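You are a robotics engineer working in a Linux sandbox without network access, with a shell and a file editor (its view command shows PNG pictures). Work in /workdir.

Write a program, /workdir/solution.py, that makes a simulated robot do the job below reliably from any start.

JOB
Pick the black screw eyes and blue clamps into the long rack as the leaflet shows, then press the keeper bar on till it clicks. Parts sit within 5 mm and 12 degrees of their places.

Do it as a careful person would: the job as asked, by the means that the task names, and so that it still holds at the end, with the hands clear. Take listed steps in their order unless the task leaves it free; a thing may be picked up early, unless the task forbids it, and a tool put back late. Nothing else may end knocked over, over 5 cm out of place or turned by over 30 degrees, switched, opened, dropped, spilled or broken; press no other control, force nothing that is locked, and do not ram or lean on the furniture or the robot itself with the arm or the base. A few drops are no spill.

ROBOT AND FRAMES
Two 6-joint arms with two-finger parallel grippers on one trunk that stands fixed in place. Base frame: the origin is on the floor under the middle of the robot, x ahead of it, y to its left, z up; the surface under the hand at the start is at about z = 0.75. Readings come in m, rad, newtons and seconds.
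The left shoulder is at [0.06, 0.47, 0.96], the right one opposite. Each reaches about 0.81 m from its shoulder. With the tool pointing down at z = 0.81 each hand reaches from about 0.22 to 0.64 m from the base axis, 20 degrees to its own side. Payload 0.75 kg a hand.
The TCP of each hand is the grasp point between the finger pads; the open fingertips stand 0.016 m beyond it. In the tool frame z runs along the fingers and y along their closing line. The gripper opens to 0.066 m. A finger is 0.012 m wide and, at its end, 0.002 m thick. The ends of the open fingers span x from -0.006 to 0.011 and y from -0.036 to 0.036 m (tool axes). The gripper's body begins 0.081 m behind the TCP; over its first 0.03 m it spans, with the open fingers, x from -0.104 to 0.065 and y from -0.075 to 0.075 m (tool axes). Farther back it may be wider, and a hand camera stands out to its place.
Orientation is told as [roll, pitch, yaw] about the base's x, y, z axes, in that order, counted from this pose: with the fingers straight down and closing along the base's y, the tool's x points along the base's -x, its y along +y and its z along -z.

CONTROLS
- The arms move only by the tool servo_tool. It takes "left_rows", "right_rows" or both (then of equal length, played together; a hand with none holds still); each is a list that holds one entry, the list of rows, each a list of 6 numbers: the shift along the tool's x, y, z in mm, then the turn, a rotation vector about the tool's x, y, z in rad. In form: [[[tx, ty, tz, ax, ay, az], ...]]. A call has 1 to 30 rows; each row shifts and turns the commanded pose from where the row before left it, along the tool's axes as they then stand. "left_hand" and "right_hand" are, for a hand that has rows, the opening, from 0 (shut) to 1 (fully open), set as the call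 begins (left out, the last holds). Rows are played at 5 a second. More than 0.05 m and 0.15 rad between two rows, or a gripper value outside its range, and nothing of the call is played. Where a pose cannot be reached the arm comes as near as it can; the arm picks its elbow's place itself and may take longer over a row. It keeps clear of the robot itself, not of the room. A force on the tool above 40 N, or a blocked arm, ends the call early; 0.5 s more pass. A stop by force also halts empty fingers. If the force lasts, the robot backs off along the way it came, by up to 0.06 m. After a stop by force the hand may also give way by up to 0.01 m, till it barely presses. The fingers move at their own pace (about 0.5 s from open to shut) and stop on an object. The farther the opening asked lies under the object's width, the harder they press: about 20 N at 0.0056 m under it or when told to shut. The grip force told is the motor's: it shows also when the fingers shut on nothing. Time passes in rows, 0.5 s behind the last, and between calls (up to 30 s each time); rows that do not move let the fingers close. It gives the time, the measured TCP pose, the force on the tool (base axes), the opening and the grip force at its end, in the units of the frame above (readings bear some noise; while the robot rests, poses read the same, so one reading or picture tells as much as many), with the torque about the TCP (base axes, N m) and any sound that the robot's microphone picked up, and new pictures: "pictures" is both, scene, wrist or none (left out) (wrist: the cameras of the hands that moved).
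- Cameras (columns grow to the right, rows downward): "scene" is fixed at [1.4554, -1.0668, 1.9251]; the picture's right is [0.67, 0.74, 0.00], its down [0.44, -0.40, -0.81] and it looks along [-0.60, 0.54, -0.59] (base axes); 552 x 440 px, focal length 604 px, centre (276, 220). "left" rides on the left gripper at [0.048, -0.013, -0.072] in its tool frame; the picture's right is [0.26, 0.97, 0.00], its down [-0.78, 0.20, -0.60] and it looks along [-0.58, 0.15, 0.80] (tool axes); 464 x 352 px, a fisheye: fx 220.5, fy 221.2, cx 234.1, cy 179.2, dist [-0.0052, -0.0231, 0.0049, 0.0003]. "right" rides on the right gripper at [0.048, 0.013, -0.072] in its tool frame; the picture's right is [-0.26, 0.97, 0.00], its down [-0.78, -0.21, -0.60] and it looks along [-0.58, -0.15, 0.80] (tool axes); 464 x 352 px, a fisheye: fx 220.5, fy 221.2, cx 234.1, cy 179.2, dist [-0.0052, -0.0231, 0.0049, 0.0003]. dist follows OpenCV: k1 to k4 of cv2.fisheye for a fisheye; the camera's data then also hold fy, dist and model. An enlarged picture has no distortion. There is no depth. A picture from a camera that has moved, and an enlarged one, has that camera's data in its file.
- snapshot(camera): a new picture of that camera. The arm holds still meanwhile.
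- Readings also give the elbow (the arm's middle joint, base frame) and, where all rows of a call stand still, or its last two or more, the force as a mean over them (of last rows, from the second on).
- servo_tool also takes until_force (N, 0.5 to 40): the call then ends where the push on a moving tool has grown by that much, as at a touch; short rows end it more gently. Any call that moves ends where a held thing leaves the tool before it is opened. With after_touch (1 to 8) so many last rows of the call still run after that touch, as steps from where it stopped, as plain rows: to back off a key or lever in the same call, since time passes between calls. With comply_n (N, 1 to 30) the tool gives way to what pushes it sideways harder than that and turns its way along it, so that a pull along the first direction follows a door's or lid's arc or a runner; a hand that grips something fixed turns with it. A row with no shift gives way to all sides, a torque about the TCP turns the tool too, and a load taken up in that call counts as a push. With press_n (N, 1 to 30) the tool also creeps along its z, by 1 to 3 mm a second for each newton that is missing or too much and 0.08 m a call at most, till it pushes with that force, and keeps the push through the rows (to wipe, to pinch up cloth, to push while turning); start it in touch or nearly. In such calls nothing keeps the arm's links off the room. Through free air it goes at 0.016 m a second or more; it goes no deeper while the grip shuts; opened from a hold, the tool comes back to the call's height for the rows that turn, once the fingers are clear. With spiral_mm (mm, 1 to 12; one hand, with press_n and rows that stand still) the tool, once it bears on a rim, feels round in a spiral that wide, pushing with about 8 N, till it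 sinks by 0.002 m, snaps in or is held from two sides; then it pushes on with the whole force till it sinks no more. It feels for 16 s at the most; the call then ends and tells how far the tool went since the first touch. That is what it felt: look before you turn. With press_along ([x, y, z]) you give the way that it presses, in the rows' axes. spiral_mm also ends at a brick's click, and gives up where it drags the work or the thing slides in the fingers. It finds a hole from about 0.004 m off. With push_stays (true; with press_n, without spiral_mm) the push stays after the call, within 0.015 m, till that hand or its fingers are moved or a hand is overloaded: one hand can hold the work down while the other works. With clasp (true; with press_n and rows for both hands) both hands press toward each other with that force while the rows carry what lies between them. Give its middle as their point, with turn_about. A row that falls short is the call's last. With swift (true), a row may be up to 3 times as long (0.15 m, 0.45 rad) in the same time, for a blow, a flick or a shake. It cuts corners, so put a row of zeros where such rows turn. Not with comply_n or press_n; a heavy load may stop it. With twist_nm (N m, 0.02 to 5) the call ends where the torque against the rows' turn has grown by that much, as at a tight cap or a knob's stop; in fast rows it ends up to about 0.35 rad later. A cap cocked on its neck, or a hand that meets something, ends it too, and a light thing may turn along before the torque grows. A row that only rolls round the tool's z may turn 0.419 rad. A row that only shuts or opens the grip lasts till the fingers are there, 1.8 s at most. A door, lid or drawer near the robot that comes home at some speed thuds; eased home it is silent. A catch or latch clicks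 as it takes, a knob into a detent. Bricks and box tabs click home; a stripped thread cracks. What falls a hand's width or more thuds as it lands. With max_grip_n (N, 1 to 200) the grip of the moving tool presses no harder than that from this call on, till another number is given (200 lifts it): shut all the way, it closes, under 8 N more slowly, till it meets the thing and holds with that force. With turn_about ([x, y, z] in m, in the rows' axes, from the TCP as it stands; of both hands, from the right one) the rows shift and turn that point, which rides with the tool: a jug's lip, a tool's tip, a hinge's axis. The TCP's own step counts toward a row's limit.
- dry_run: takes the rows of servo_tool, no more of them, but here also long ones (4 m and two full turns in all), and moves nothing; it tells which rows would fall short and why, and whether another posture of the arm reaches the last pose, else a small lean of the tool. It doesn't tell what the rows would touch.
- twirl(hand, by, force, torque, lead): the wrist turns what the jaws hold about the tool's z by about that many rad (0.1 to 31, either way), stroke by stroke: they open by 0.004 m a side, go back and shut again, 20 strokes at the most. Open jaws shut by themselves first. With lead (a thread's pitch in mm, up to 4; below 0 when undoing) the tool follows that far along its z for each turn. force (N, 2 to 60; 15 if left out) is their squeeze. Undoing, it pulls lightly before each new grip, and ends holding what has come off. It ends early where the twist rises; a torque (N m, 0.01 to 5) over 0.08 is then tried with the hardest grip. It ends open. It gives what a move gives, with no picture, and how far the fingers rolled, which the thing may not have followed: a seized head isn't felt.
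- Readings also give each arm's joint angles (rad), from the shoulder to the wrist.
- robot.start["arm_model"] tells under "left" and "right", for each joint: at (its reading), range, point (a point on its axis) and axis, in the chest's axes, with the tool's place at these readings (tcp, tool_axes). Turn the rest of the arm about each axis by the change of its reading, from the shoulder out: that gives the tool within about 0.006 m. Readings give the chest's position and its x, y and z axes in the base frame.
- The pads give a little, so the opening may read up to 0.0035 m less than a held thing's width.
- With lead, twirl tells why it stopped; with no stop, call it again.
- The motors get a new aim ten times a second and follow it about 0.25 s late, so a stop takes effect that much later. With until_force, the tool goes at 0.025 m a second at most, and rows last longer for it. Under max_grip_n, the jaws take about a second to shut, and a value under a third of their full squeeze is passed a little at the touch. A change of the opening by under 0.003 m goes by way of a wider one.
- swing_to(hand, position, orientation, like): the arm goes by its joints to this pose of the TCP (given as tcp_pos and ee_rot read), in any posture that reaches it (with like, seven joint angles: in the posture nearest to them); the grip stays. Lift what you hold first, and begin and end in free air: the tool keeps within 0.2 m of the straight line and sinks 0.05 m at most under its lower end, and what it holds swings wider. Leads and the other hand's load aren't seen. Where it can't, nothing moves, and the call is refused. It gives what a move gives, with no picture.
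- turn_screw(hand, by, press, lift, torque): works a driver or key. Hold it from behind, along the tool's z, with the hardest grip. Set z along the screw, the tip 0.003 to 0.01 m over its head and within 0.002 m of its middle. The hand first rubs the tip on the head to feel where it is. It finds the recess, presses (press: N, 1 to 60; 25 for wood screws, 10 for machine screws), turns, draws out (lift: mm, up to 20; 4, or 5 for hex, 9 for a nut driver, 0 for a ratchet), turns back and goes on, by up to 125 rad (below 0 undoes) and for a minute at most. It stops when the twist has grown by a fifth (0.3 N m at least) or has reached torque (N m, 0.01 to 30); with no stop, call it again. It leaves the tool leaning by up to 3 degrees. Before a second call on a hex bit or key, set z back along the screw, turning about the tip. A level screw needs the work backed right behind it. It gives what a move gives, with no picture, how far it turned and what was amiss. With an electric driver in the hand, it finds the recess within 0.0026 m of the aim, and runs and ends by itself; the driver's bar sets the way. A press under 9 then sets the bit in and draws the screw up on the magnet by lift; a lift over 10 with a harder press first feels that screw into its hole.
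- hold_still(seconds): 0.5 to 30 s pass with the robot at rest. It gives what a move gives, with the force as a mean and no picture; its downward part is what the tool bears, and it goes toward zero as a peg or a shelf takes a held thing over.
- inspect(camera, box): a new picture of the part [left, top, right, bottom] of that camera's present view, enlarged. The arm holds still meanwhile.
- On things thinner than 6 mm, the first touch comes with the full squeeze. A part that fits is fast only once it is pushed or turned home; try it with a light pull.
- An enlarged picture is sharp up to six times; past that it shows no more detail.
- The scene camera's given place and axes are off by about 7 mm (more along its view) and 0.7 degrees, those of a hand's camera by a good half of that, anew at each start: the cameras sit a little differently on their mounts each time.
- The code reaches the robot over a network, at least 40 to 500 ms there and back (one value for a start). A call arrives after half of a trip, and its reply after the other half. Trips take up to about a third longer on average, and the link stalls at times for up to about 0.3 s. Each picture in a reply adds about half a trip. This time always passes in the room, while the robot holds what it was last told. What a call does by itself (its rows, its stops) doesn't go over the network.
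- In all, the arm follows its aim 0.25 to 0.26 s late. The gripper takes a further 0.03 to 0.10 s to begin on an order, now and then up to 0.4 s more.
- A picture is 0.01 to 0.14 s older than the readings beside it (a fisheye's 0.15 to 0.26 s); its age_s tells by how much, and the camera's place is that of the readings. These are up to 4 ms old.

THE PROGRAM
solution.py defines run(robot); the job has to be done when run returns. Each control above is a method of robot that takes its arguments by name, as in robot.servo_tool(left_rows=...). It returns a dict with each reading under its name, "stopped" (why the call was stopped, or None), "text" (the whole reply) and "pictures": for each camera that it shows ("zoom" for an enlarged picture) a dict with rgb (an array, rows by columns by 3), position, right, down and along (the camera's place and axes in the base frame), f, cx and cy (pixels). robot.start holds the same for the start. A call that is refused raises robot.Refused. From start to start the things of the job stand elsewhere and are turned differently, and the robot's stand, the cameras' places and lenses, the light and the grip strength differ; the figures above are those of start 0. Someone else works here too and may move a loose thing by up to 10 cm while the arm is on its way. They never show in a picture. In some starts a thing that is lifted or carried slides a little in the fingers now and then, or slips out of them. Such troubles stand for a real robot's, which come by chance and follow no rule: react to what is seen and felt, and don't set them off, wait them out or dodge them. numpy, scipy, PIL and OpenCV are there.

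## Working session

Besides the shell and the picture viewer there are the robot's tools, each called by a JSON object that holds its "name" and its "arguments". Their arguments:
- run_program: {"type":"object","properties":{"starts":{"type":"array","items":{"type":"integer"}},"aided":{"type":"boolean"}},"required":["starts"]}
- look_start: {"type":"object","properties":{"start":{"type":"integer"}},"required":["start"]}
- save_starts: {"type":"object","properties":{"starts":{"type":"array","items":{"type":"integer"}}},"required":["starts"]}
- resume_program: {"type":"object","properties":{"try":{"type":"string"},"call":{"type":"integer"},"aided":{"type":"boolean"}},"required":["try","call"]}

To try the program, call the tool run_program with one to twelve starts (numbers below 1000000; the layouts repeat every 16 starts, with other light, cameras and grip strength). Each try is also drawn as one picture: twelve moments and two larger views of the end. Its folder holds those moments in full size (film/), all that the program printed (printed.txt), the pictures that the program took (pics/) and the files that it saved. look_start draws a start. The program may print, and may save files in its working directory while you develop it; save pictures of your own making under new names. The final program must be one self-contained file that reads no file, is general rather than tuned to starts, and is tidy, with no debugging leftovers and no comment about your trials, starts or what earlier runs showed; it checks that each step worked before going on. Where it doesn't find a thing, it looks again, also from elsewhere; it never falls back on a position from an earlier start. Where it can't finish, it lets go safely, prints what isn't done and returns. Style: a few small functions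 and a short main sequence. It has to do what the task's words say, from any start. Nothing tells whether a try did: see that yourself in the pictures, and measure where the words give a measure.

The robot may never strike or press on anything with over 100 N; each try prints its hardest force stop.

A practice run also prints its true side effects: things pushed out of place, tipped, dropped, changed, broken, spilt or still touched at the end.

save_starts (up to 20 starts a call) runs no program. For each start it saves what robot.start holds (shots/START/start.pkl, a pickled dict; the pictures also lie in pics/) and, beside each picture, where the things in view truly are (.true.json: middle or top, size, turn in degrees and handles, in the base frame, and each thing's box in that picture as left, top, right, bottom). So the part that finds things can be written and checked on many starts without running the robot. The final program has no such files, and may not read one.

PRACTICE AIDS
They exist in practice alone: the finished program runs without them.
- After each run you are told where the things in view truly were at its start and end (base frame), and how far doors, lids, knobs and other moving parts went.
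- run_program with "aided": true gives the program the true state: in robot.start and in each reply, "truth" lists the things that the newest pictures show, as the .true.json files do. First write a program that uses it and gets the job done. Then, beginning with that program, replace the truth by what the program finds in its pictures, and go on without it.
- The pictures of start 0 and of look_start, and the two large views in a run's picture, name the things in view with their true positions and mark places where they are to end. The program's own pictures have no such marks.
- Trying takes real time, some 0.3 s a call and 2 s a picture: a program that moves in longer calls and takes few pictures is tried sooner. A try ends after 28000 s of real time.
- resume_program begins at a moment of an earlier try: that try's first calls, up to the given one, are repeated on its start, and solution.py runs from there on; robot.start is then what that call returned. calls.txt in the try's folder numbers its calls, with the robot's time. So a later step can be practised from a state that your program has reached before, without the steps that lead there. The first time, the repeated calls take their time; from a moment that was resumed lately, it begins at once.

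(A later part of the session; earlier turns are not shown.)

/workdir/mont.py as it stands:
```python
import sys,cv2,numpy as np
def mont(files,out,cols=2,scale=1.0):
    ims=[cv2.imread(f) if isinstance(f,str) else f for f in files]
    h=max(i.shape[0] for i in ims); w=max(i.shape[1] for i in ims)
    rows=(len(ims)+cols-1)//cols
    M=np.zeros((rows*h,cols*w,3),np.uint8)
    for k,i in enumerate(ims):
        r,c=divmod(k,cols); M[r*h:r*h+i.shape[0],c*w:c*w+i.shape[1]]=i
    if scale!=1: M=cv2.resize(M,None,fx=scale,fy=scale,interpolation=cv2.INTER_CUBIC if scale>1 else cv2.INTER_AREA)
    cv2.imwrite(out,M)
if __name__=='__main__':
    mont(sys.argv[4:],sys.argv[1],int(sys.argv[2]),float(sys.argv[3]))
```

View /workdir/tmp/a.png

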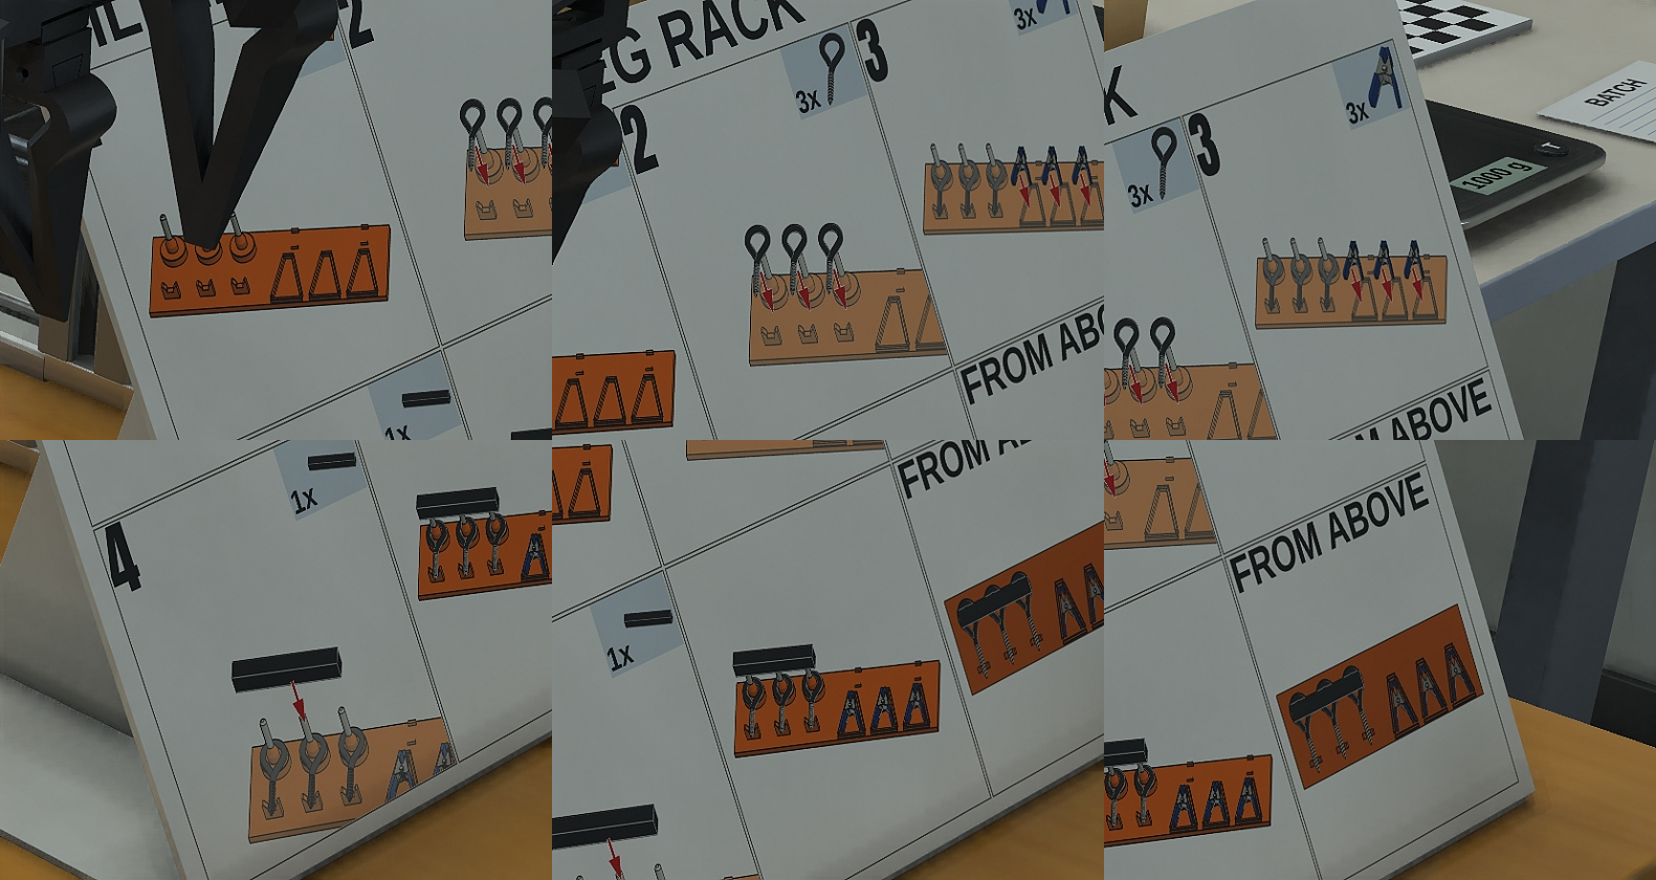

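View /workdir/tmp/b.png

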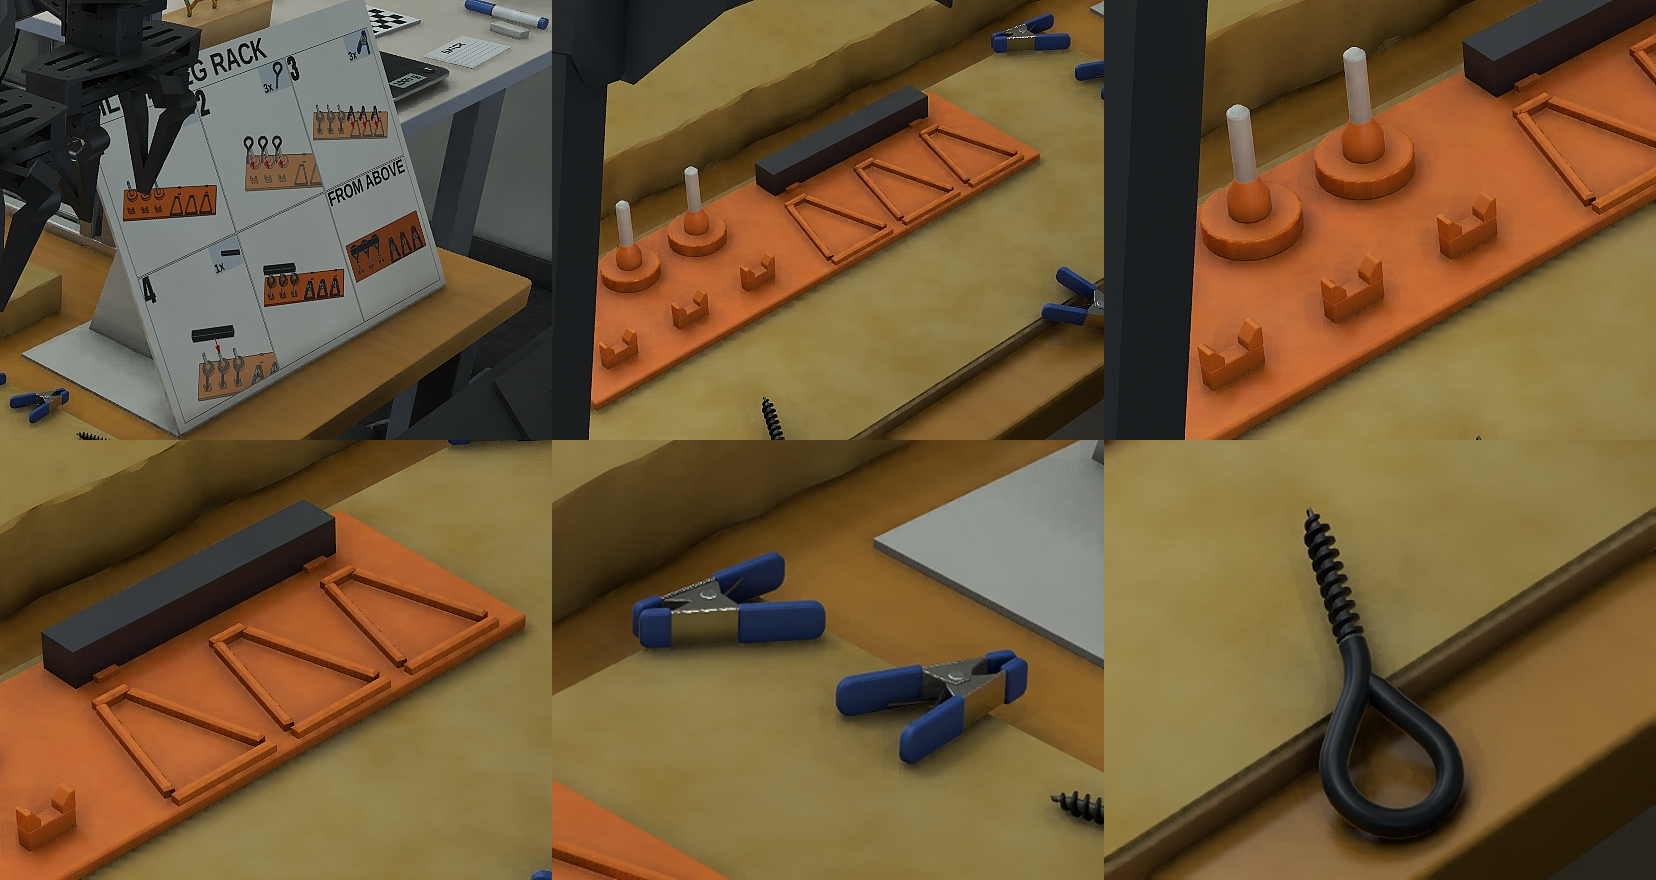

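View /workdir/runs/003_start2/pics/000_scene.png

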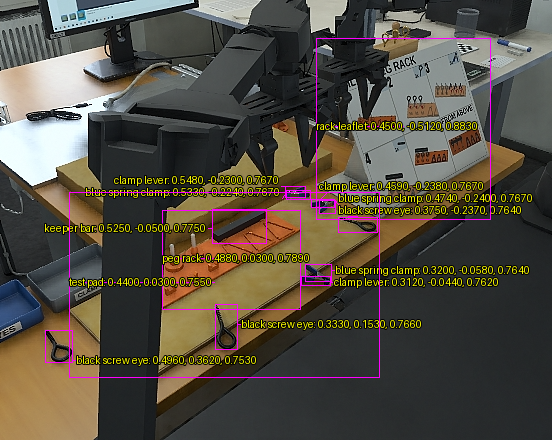

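View /workdir/tmp/sc1.png

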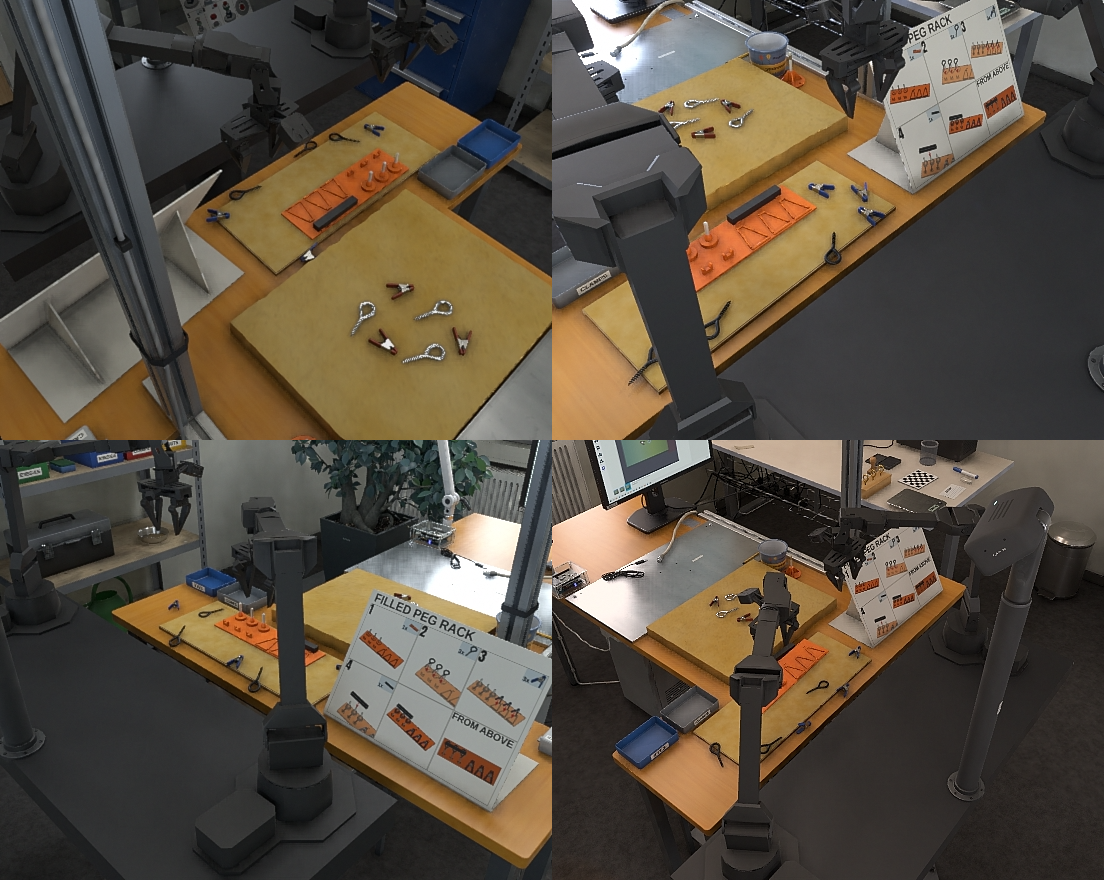

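View /workdir/tmp/sc2.png

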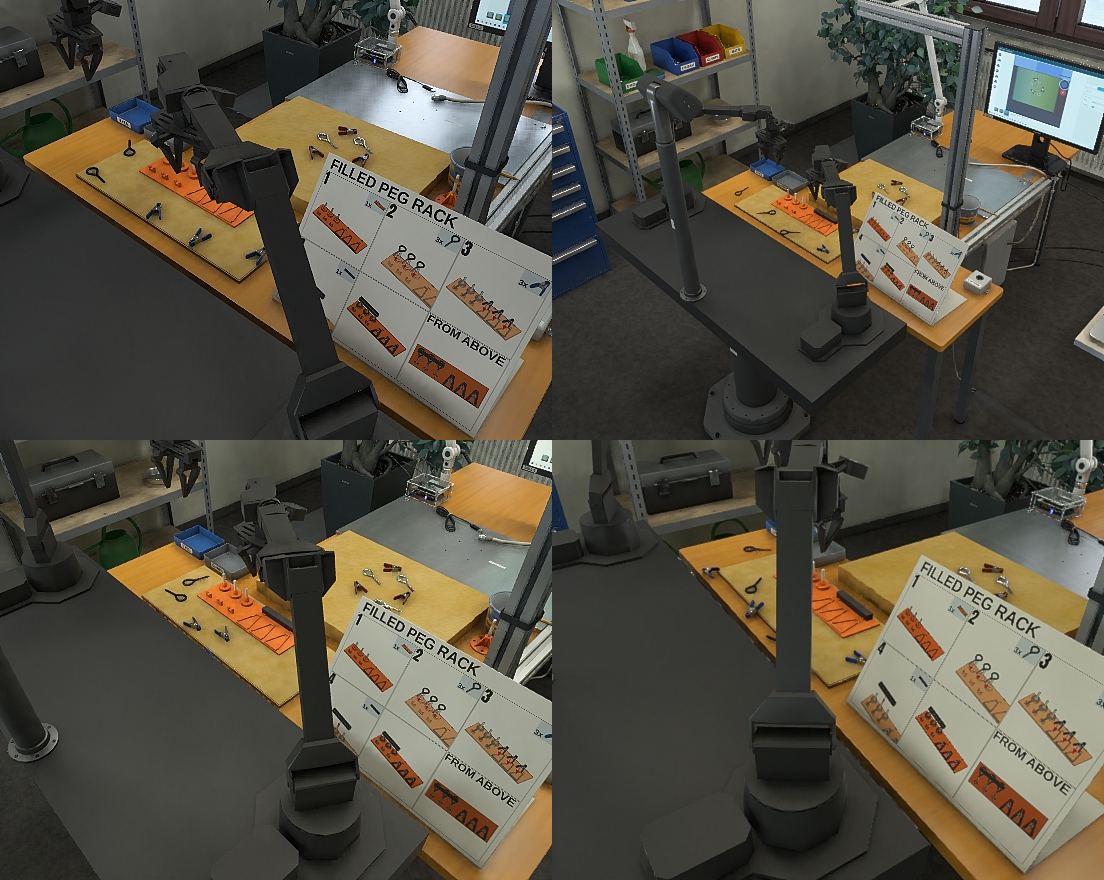

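View /workdir/tmp/sc3.png

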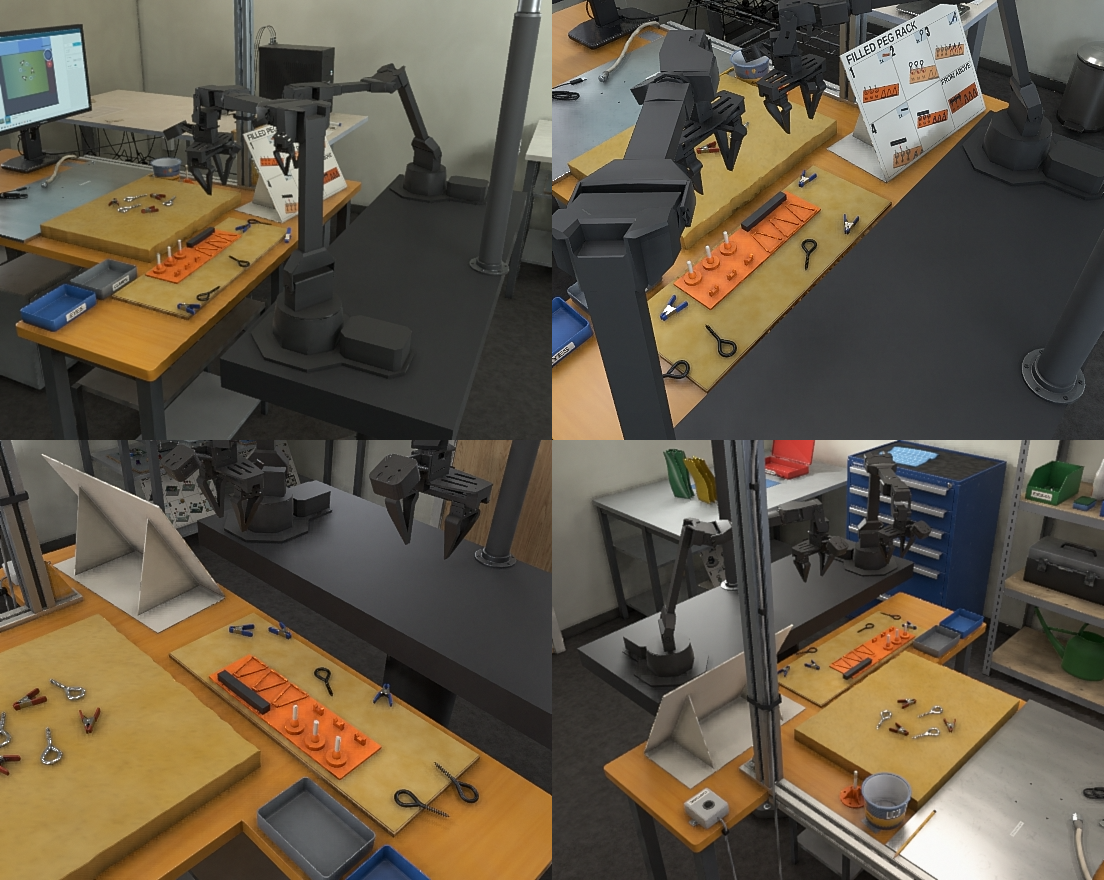

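```bash
cd /workdir
cat > xlib.py <<'EOF'
import numpy as np, pickle
from scipy.spatial.transform import Rotation as Rot
DOWN=np.diag([-1.,1,-1])
def pose(p,R):
    T=np.eye(4);T[:3,:3]=R;T[:3,3]=p;return T
def rpy(r,p,y): return Rot.from_euler('xyz',[r,p,y]).as_matrix()@DOWN
def read(r,h): return pose(r[h+'_tcp_pos'],rpy(*r[h+'_ee_rot']))
def rows_between(A,B,step=0.03,turn=0.12):
    D=np.linalg.inv(A)@B
    rv=Rot.from_matrix(D[:3,:3]).as_rotvec()
    n=int(max(1,np.ceil(np.linalg.norm(D[:3,3])/step),np.ceil(np.linalg.norm(rv)/turn)))
    return [list(Rot.from_rotvec(-rv*i/n).apply(D[:3,3]/n)*1000)+list(rv/n) for i in range(n)]
def err(A,B):
    return np.round(np.r_[(B[:3,3]-A[:3,3])*1000,np.degrees(Rot.from_matrix(B[:3,:3]@A[:3,:3].T).as_rotvec())],2)
class Rec:
    def __init__(s,robot): s.robot=robot; s.log=[('start',{},robot.start)]; s.start=robot.start; s.Refused=robot.Refused
    def __getattr__(s,n):
        def f(**k):
            r=getattr(s.robot,n)(**k); s.log.append((n,k,r)); return r
        return f
    def save(s,name='log.pkl'): pickle.dump(s.log,open(name,'wb'))
class Arm:
    def __init__(s,robot,h): s.robot=robot;s.h=h;s.r=robot.start;s.cmd=read(s.r,h)
    @property
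    def T(s): return read(s.r,s.h)
    def go(s,T,hand=None,step=0.03,still=0,**k):
        rows=rows_between(s.cmd,T,step)+[[0.]*6]*still
        if hand is not None: k[s.h+'_hand']=hand
        for i in range(0,len(rows),30):
            s.r=s.robot.servo_tool(**{s.h+'_rows':[[[float(v) for v in r] for r in rows[i:i+30]]]},**k)
        s.cmd=T.copy()
        return s.r
EOF
cat > solution.py <<'EOF'
import sys,os
print(os.getcwd(), os.listdir('.'))
from xlib import *
def run(robot):
    robot=Rec(robot)
    L=Arm(robot,'left')
    T=pose([0.38,0.2,0.9],rpy(0,0,0))
    r=L.go(T,pictures='wrist'); print(r['text']); print(err(T,L.T)); print([k for k in r])
    r=L.go(T); print(err(T,L.T))
    r=L.go(T); print(err(T,L.T))
    for box in ([0,0,464,352],[58,44,406,308],[116,88,348,264],[174,132,290,220],[0,0,232,176]):
        try:
            r=robot.inspect(camera='left',box=box)
            print(r['text']); print({k:v for k,v in r['pictures']['zoom'].items() if k!='rgb'}, r['pictures']['zoom']['rgb'].shape, [k for k in r])
        except robot.Refused as e: print('refused',e)
    for ax in range(3):
        for d in [1,1,1,1,1,1,-1,-1,-1,-1,-1,-1]:
            T=T.copy(); T[ax,3]+=d*0.001
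            L.go(T); print(ax,d,np.round(L.T[:3,3]*1000,1),err(T,L.T),L.r['left_contact_force'])
    r=robot.dry_run(left_rows=[[[0,0,100,0,0,0],[200,0,0,0,0,0]]]); print(r)
    robot.save()
EOF
```

```text
(no output)
```

{"name": "run_program", "arguments": {"starts": [0], "aided": true}}

```text
start 0: the program crashed; ended at 0 s after 0 calls; force stops 0; side effects: none; picture: runs/004_start0/film.png
truly, at the start (base frame, m): peg rack middle [0.377, 0.132, 0.789], turned -91.0 degrees; black screw eye middle [0.321, 0.417, 0.764], turned 160.0 degrees; black screw eye middle [0.235, 0.326, 0.764], turned 9.0 degrees; black screw eye middle [0.292, 0.032, 0.764], turned 91.0 degrees; blue spring clamp middle [0.262, -0.141, 0.767], turned 89.0 degrees; blue spring clamp middle [0.233, 0.138, 0.767], turned 0.0 degrees; blue spring clamp middle [0.408, -0.124, 0.767], turned -45.0 degrees; keeper bar middle [0.412, 0.051, 0.775], turned -91.0 degrees; clamp lever middle [0.278, -0.14, 0.767], turned to -0.0 degrees (shut 0.0, open 27.0); clamp lever middle [0.397, -0.135, 0.767], turned to -0.0 degrees (shut 0.0, open 27.0); test pad middle [0.329, 0.133, 0.755], turned -91.0 degrees; clamp lever middle [0.234, 0.122, 0.767], turned to -0.0 degrees (shut 0.0, open 27.0); clamp tray middle [0.512, 0.36, 0.766], turned -90.0 degrees; rack leaflet middle [0.323, -0.424, 0.883], turned -86.0 degrees
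truly, at the end (base frame, m): peg rack middle [0.377, 0.132, 0.789], turned -91.0 degrees; black screw eye middle [0.321, 0.417, 0.764], turned 160.0 degrees; black screw eye middle [0.235, 0.326, 0.764], turned 9.0 degrees; black screw eye middle [0.292, 0.032, 0.764], turned 91.0 degrees; blue spring clamp middle [0.262, -0.141, 0.767], turned 89.0 degrees; blue spring clamp middle [0.233, 0.138, 0.767], turned 0.0 degrees; blue spring clamp middle [0.408, -0.124, 0.767], turned -45.0 degrees; keeper bar middle [0.412, 0.051, 0.775], turned -91.0 degrees; clamp lever middle [0.278, -0.14, 0.767], turned to -0.0 degrees (shut 0.0, open 27.0); clamp lever middle [0.397, -0.135, 0.767], turned to -0.0 degrees (shut 0.0, open 27.0); test pad middle [0.329, 0.133, 0.755], turned -91.0 degrees; clamp lever middle [0.234, 0.122, 0.767], turned to -0.0 degrees (shut 0.0, open 27.0); clamp tray middle [0.512, 0.36, 0.766], turned -90.0 degrees; rack leaflet middle [0.323, -0.424, 0.883], turned -86.0 degrees
truly, parts that move: clamp lever turns from 0 (shut) to 27 (open) degrees: -0 at the start, -0 to -0 on the way, -0 at the end; clamp lever turns from 0 (shut) to 27 (open) degrees: -0 at the start, -0 to -0 on the way, -0 at the end; clamp lever turns from 0 (shut) to 27 (open) degrees: -0 at the start, -0 to -0 on the way, -0 at the end
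/workdir/runs/004_start0 ['.link', 'solution.py', 'printed.txt', 'pics']
Traceback (most recent call last):
  File "solution.py", line 3, in <module>
    from xlib import *
ModuleNotFoundError: No module named 'xlib'
```

```bash
cd /workdir; tail -n +4 solution.py > e1.py; cat xlib.py e1.py > solution.py
```

```text
(no output)
```

{"name": "run_program", "arguments": {"starts": [0], "aided": true}}

```text
start 0: the program ran to its end; ended at 36 s after 45 calls; force stops 0; side effects: none; picture: runs/005_start0/film.png
truly, at the start (base frame, m): peg rack middle [0.377, 0.132, 0.789], turned -91.0 degrees; black screw eye middle [0.321, 0.417, 0.764], turned 160.0 degrees; black screw eye middle [0.235, 0.326, 0.764], turned 9.0 degrees; black screw eye middle [0.292, 0.032, 0.764], turned 91.0 degrees; blue spring clamp middle [0.262, -0.141, 0.767], turned 89.0 degrees; blue spring clamp middle [0.233, 0.138, 0.767], turned 0.0 degrees; blue spring clamp middle [0.408, -0.124, 0.767], turned -45.0 degrees; keeper bar middle [0.412, 0.051, 0.775], turned -91.0 degrees; clamp lever middle [0.278, -0.14, 0.767], turned to -0.0 degrees (shut 0.0, open 27.0); clamp lever middle [0.397, -0.135, 0.767], turned to -0.0 degrees (shut 0.0, open 27.0); test pad middle [0.329, 0.133, 0.755], turned -91.0 degrees; clamp lever middle [0.234, 0.122, 0.767], turned to -0.0 degrees (shut 0.0, open 27.0); clamp tray middle [0.512, 0.36, 0.766], turned -90.0 degrees; rack leaflet middle [0.323, -0.424, 0.883], turned -86.0 degrees
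truly, at the end (base frame, m): peg rack middle [0.377, 0.132, 0.789], turned -91.0 degrees; black screw eye middle [0.321, 0.417, 0.764], turned 160.0 degrees; black screw eye middle [0.235, 0.326, 0.764], turned 9.0 degrees; black screw eye middle [0.292, 0.032, 0.764], turned 91.0 degrees; blue spring clamp middle [0.262, -0.141, 0.767], turned 89.0 degrees; blue spring clamp middle [0.233, 0.138, 0.767], turned 0.0 degrees; blue spring clamp middle [0.408, -0.124, 0.767], turned -45.0 degrees; keeper bar middle [0.412, 0.051, 0.775], turned -91.0 degrees; test pad middle [0.329, 0.133, 0.755], turned -91.0 degrees; clamp lever middle [0.234, 0.122, 0.767], turned to -0.0 degrees (shut 0.0, open 27.0); clamp tray middle [0.512, 0.36, 0.766], turned -90.0 degrees; clamp lever middle [0.278, -0.14, 0.767], turned to -0.0 degrees (shut 0.0, open 27.0); clamp lever middle [0.397, -0.135, 0.767], turned to -0.0 degrees (shut 0.0, open 27.0); spring clamp middle [0.647, -0.009, 0.796], turned 60.0 degrees; clamp lever middle [0.662, -0.017, 0.796], turned to -0.0 degrees (shut 0.0, open 27.0); eye tray middle [0.512, 0.515, 0.766], turned -90.0 degrees
truly, parts that move: clamp lever turns from 0 (shut) to 27 (open) degrees: -0 at the start, -0 to -0 on the way, -0 at the end; clamp lever turns from 0 (shut) to 27 (open) degrees: -0 at the start, -0 to -0 on the way, -0 at the end; clamp lever turns from 0 (shut) to 27 (open) degrees: -0 at the start, -0 to -0 on the way, -0 at the end; clamp lever turns from 0 (shut) to 27 (open) degrees: -0 at the start, -0 to -0 on the way, -0 at the end
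aw': -91.0, 'tilt': 0, 'foot_top_z': [0.761, 0.817]}, {'name': 'black screw eye', 'centre': [0.321, 0.417, 0.764], 'size': [0.085, 0.036, 0.009], 'yaw': 160.0, 'tilt': 1, 'foot_top_z': [0.759, 0.769]}, {'name': 'black screw eye', 'centre': [0.235, 0.326, 0.764], 'size': [0.085, 0.036, 0.009], 'yaw': 9.0, 'tilt': 0, 'foot_top_z': [0.76, 0.769]}, {'name': 'black screw eye', 'centre': [0.292, 0.032, 0.764], 'size': [0.085, 0.036, 0.009], 'yaw': 91.0, 'tilt': 0, 'foot_top_z': [0.76, 0.769]}, {'name': 'blue spring clamp', 'centre': [0.262, -0.141, 0.767], 'size': [0.051, 0.017, 0.012], 'yaw': 89.0, 'tilt': 0, 'foot_top_z': [0.761, 0.773]}, {'name': 'blue spring clamp', 'centre': [0.233, 0.138, 0.767], 'size': [0.051, 0.017, 0.012], 'yaw': 0.0, 'tilt': 0, 'foot_top_z': [0.761, 0.773]}, {'name': 'blue spring clamp', 'centre': [0.408, -0.124, 0.767], 'size': [0.051, 0.017, 0.012], 'yaw': -45.0, 'tilt': 0, 'foot_top_z': [0.761, 0.773]}, {'name': 'keeper bar', 'centre': [0.412, 0.051, 0.775], 'size': [0.125, 0.018, 0.016], 'yaw': -91.0, 'tilt': 0, 'foot_top_z': [0.767, 0.783]}, {'name': 'test pad', 'centre': [0.329, 0.133, 0.755], 'size': [0.56, 0.22, 0.011], 'yaw': -91.0, 'tilt': 0, 'foot_top_z': [0.75, 0.761]}, {'name': 'clamp lever', 'centre': [0.234, 0.122, 0.767], 'handles': [[0.215, 0.114, 0.767]], 'moves': 'turns', 'axis': [0.0, 0.0, -1.0], 'pivot': [0.237, 0.129, 0.767], 'now': -0.0, 'shut_open': [0.0, 27.0]}, {'name': 'clamp tray', 'centre': [0.512, 0.36, 0.766], 'size': [0.14, 0.1, 0.032], 'yaw': -90.0, 'tilt': 0, 'foot_top_z': [0.75, 0.782]}, {'name': 'clamp lever', 'centre': [0.278, -0.14, 0.767], 'handles': [[0.285, -0.16, 0.767]], 'moves': 'turns', 'axis': [0.0, 0.0, -1.0], 'pivot': [0.27, -0.137, 0.767], 'now': -0.0, 'shut_open': [0.0, 27.0]}, {'name': 'clamp lever',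 'centre': [0.397, -0.135, 0.767], 'handles': [[0.378, -0.127, 0.767]], 'moves': 'turns', 'axis': [0.0, 0.0, -1.0], 'pivot': [0.405, -0.132, 0.767], 'now': -0.0, 'shut_open': [0.0, 27.0]}, {'name': 'spring clamp', 'centre': [0.647, -0.009, 0.796], 'size': [0.051, 0.017, 0.012], 'yaw': 60.0, 'tilt': 0, 'foot_top_z': [0.79, 0.802]}, {'name': 'clamp lever', 'centre': [0.662, -0.017, 0.796], 'handles': [[0.659, -0.037, 0.796]], 'moves': 'turns', 'axis': [0.0, 0.0, -1.0], 'pivot': [0.657, -0.01, 0.796], 'now': -0.0, 'shut_open': [0.0, 27.0]}, {'name': 'eye tray', 'centre': [0.512, 0.515, 0.766], 'size': [0.14, 0.1, 0.032], 'yaw': -90.0, 'tilt': 0, 'foot_top_z': [0.75, 0.782]}], 'pictures': {}}
```

```bash
cd /workdir; cut -c1-420 runs/005_start0/printed.txt; P=runs/005_start0/pics;  python3 mont.py tmp/a.png 3 1 $P/001_left.png $(ls $P/*zoom*.png); tail -3 runs/005_start0/calls.txt
```

```text
time: 1.8
left_tcp_pos: [0.384, 0.2017, 0.9061]
left_ee_rot: [-0.005, -0.009, 0.002]
left_contact_force: [1.8, -0.3, 3.9]
left_wrist_torque: [0.04, 0.05, -0.09]
left_gripper_width: 0.066
left_grasp_force: 0.1
left_joint angles: [0.691, 0.298, 0.0, 1.696, -0.002, 1.138, 0.695]
left_elbow: [0.1715, 0.3772, 1.2287]
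right_tcp_pos: [0.278, -0.082, 1.0492]
right_ee_rot: [-0.014, 0.005, 0.005]
right_contact_force: [2.1, 4.4, 2.8]
right_wrist_torque: [-0.09, 0.0, -0.04]
right_gripper_width: 0.0659
right_grasp_force: 0.0
right_joint angles: [1.059, 0.312, 0.0, 1.185, -0.002, 1.66, 1.054]
right_elbow: [0.136, -0.3389, 1.227]
left joints allow a turn about the tool's z of: [3.665, -2.269]
chest position: [0.0001, 0.0, 0.96]
chest axes: [[1.0, 0.0, 0.0], [0.0, 1.0, 0.0], [0.0, 0.0, 1.0]]
[ 4.    1.7   6.1  -0.29 -0.52  0.11]
['stopped', 'text', 'time', 'left_tcp_pos', 'left_ee_rot', 'left_contact_force', 'left_wrist_torque', 'left_gripper_width', 'left_grasp_force', 'left_joint angles', 'left_elbow', 'right_tcp_pos', 'right_ee_rot', 'right_contact_force', 'right_wrist_torque', 'right_gripper_width', 'right_grasp_force', 'right_joint angles', 'right_elbow', "left joints allow a turn about the tool's z of", 'chest position', 'chest axes', 
[ 3.8   1.6   4.8  -0.29 -0.4   0.11]
[ 3.6   1.6   4.6  -0.23 -0.4   0.11]
0.49 times; it has an f, cx and cy of its own
{'position': array([0.3351, 0.1894, 0.9769]), 'right': array([-0.2575,  0.9662, -0.0044]), 'down': array([0.7712, 0.2082, 0.6016]), 'along': array([ 0.5822,  0.1516, -0.7988]), 'f': 108.2, 'cx': 231.8, 'cy': 231.8, 'age_s': 0.196} (464, 464, 3) ['stopped', 'text', '0.49 times; it has an f, cx and cy of its own', 'truth', 'pictures']
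0.81 times; it has an f, cx and cy of its own
{'position': array([0.3351, 0.1894, 0.9769]), 'right': array([-0.2575,  0.9662, -0.0043]), 'down': array([0.7712, 0.2082, 0.6015]), 'along': array([ 0.5821,  0.1516, -0.7989]), 'f': 178.8, 'cx': 237.3, 'cy': 238.4, 'age_s': 0.213} (464, 464, 3) ['stopped', 'text', '0.81 times; it has an f, cx and cy of its own', 'truth', 'pictures']
1.68 times; it has an f, cx and cy of its own
{'position': array([0.3351, 0.1894, 0.9768]), 'right': array([-0.2575,  0.9662, -0.0042]), 'down': array([0.7713, 0.2081, 0.6015]), 'along': array([ 0.5821,  0.1517, -0.7989]), 'f': 369.9, 'cx': 237.1, 'cy': 239.0, 'age_s': 0.196} (464, 464, 3) ['stopped', 'text', '1.68 times; it has an f, cx and cy of its own', 'truth', 'pictures']
3.84 times; it has an f, cx and cy of its own
{'position': array([0.335 , 0.1894, 0.9768]), 'right': array([-0.2574,  0.9662, -0.0041]), 'down': array([0.7714, 0.208 , 0.6014]), 'along': array([ 0.582 ,  0.1517, -0.7989]), 'f': 847.2, 'cx': 240.9, 'cy': 245.0, 'age_s': 0.202} (464, 464, 3) ['stopped', 'text', '3.84 times; it has an f, cx and cy of its own', 'truth', 'pictures']
0.99 times; it has an f, cx and cy of its own
{'position': array([0.335 , 0.1894, 0.9767]), 'right': array([-0.2574,  0.9663, -0.004 ]), 'down': array([0.7714, 0.208 , 0.6014]), 'along': array([ 0.5819,  0.1517, -0.799 ]), 'f': 217.4, 'cx': 465.9, 'cy': 465.9, 'age_s': 0.195} (464, 464, 3) ['stopped', 'text', '0.99 times; it has an f, cx and cy of its own', 'truth', 'pictures']
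0 1 [383.5 201.7 903.6] [ 2.5   1.7   3.6  -0.17 -0.29  0.11] [-1.4, 2.8, 1.3]
0 1 [383.2 201.8 903.1] [ 1.2   1.8   3.1  -0.11 -0.17  0.11] [-4.3, 4.8, 0.2]
0 1 [383.  201.8 902. ] [0.   1.8  2.   0.06 0.   0.11] [-6.0, 5.3, -0.9]
0 1 [383.1 201.9 900.9] [-0.9   1.9   0.9   0.17  0.11  0.11] [-6.9, 5.5, 0.5]
0 1 [383.8 201.4 900.7] [-1.2   1.4   0.7   0.06  0.11  0.11] [-7.0, 5.8, -0.3]
0 1 [384.4 200.7 900.1] [-1.6   0.7   0.1   0.06  0.11  0.11] [-7.8, 6.1, -0.2]
0 -1 [384.5 200.6 900.2] [-0.5   0.6   0.2   0.06  0.    0.11] [-6.8, 6.5, -0.8]
0 -1 [384.6 200.5 900.2] [0.6  0.5  0.2  0.06 0.   0.11] [-3.5, 3.4, 0.8]
0 -1 [384.7 200.5 900.2] [1.7  0.5  0.2  0.06 0.   0.11] [-0.1, 1.3, 1.4]
0 -1 [384.8 200.3 900.2] [2.8  0.3  0.2  0.06 0.   0.11] [3.4, -1.6, 1.9]
0 -1 [384.7 200.3 900.1] [3.7  0.3  0.1  0.06 0.   0.11] [5.2, -3.0, 0.6]
0 -1 [383.2 200.7 899.1] [ 3.2   0.7  -0.9   0.17  0.11  0.11] [6.4, -5.3, 0.5]
1 1 [382.7 200.9 898.7] [ 2.7  -0.1  -1.3   0.17  0.23  0.11] [6.6, -5.6, 1.1]
1 1 [382.3 200.9 898.1] [ 2.3  -1.1  -1.9   0.29  0.23  0.11] [7.0, -5.6, 0.9]
1 1 [381.1 202.1 896.6] [ 1.1  -0.9  -3.4   0.4   0.4   0.11] [8.3, -6.4, -0.7]
1 1 [380.9 202.2 896.5] [ 0.9  -1.8  -3.5   0.4   0.4   0.11] [7.5, -6.9, -0.3]
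1 1 [380.  202.6 896.1] [ 0.   -2.4  -3.9   0.52  0.4   0.11] [7.3, -7.0, -0.9]
1 1 [379.6 203.1 895.8] [-0.4  -2.9  -4.2   0.52  0.46 -0.  ] [7.7, -6.5, -2.0]
1 -1 [379.6 203.2 895.9] [-0.4  -1.8  -4.1   0.52  0.46 -0.  ] [3.0, -4.4, -2.6]
1 -1 [379.6 203.3 895.9] [-0.4  -0.7  -4.1   0.52  0.46 -0.  ] [4.2, -4.4, -1.4]
1 -1 [379.6 203.3 896. ] [-0.4   0.3  -4.    0.52  0.4  -0.  ] [2.2, -0.2, -2.5]
1 -1 [379.6 203.3 896.1] [-0.4   1.3  -3.9   0.52  0.4  -0.  ] [1.6, -0.3, -2.1]
1 -1 [379.4 203.4 896.3] [-0.6   2.4  -3.7   0.52  0.46 -0.  ] [-1.9, 1.7, -3.4]
1 -1 [379.4 203.7 896.6] [-0.6   3.7  -3.4   0.52  0.46 -0.  ] [-2.9, 3.8, -2.5]
2 1 [379.4 203.6 896.8] [-0.6   3.6  -4.2   0.57  0.46 -0.  ] [-3.3, 3.9, -2.1]
2 1 [379.3 203.7 897.3] [-0.7   3.7  -4.7   0.57  0.57 -0.  ] [-2.5, 3.6, -3.3]
2 1 [379.2 203.6 897.5] [-0.8   3.6  -5.5   0.57  0.57 -0.  ] [-2.3, 2.5, -3.5]
2 1 [378.8 203.6 897.7] [-1.2   3.6  -6.3   0.69  0.69 -0.  ] [-2.0, 2.9, -4.3]
2 1 [378.5 203.8 898.1] [-1.5   3.8  -6.9   0.8   0.8  -0.01] [-1.7, 2.0, -4.1]
2 1 [379.4 203.1 899.8] [-0.6   3.1  -6.2   0.69  0.8  -0.  ] [-1.3, 0.8, -4.8]
2 -1 [379.6 202.9 900. ] [-0.4   2.9  -5.    0.69  0.69 -0.  ] [-0.2, 0.5, -3.1]
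2 -1 [379.9 202.4 900.2] [-0.1   2.4  -3.8   0.63  0.57 -0.  ] [-0.9, 1.3, -3.4]
2 -1 [380.4 201.9 900.3] [ 0.4   1.9  -2.7   0.52  0.52 -0.  ] [0.2, -0.3, -0.5]
2 -1 [380.8 201.6 900.5] [ 0.8   1.6  -1.5   0.34  0.29 -0.  ] [-0.8, 1.8, -1.0]
2 -1 [381.3 201.2 900.5] [ 1.3   1.2  -0.5   0.23  0.11 -0.  ] [0.9, 0.4, 0.1]
2 -1 [381.7 200.7 900.7] [ 1.7   0.7   0.7   0.23  0.11 -0.  ] [-1.5, 1.6, 1.3]
{'stopped': None, 'text': "left hand would fall short: row 2 (row 2: the arm would meet the robot's body; short by 0.013 m and 0.0 rad; no clear posture reaches the last pose from here)", 'left hand would fall short': "row 2 (row 2: the arm would meet the robot's body; short by 0.013 m and 0.0 rad; no clear posture reaches the last pose from here)", 'truth': [{'name': 'peg rack', 'centre': [0.377, 0.132, 0.789], 'siz
43 35.0 s servo_tool
44 35.9 s servo_tool
45 36.0 s dry_run
```

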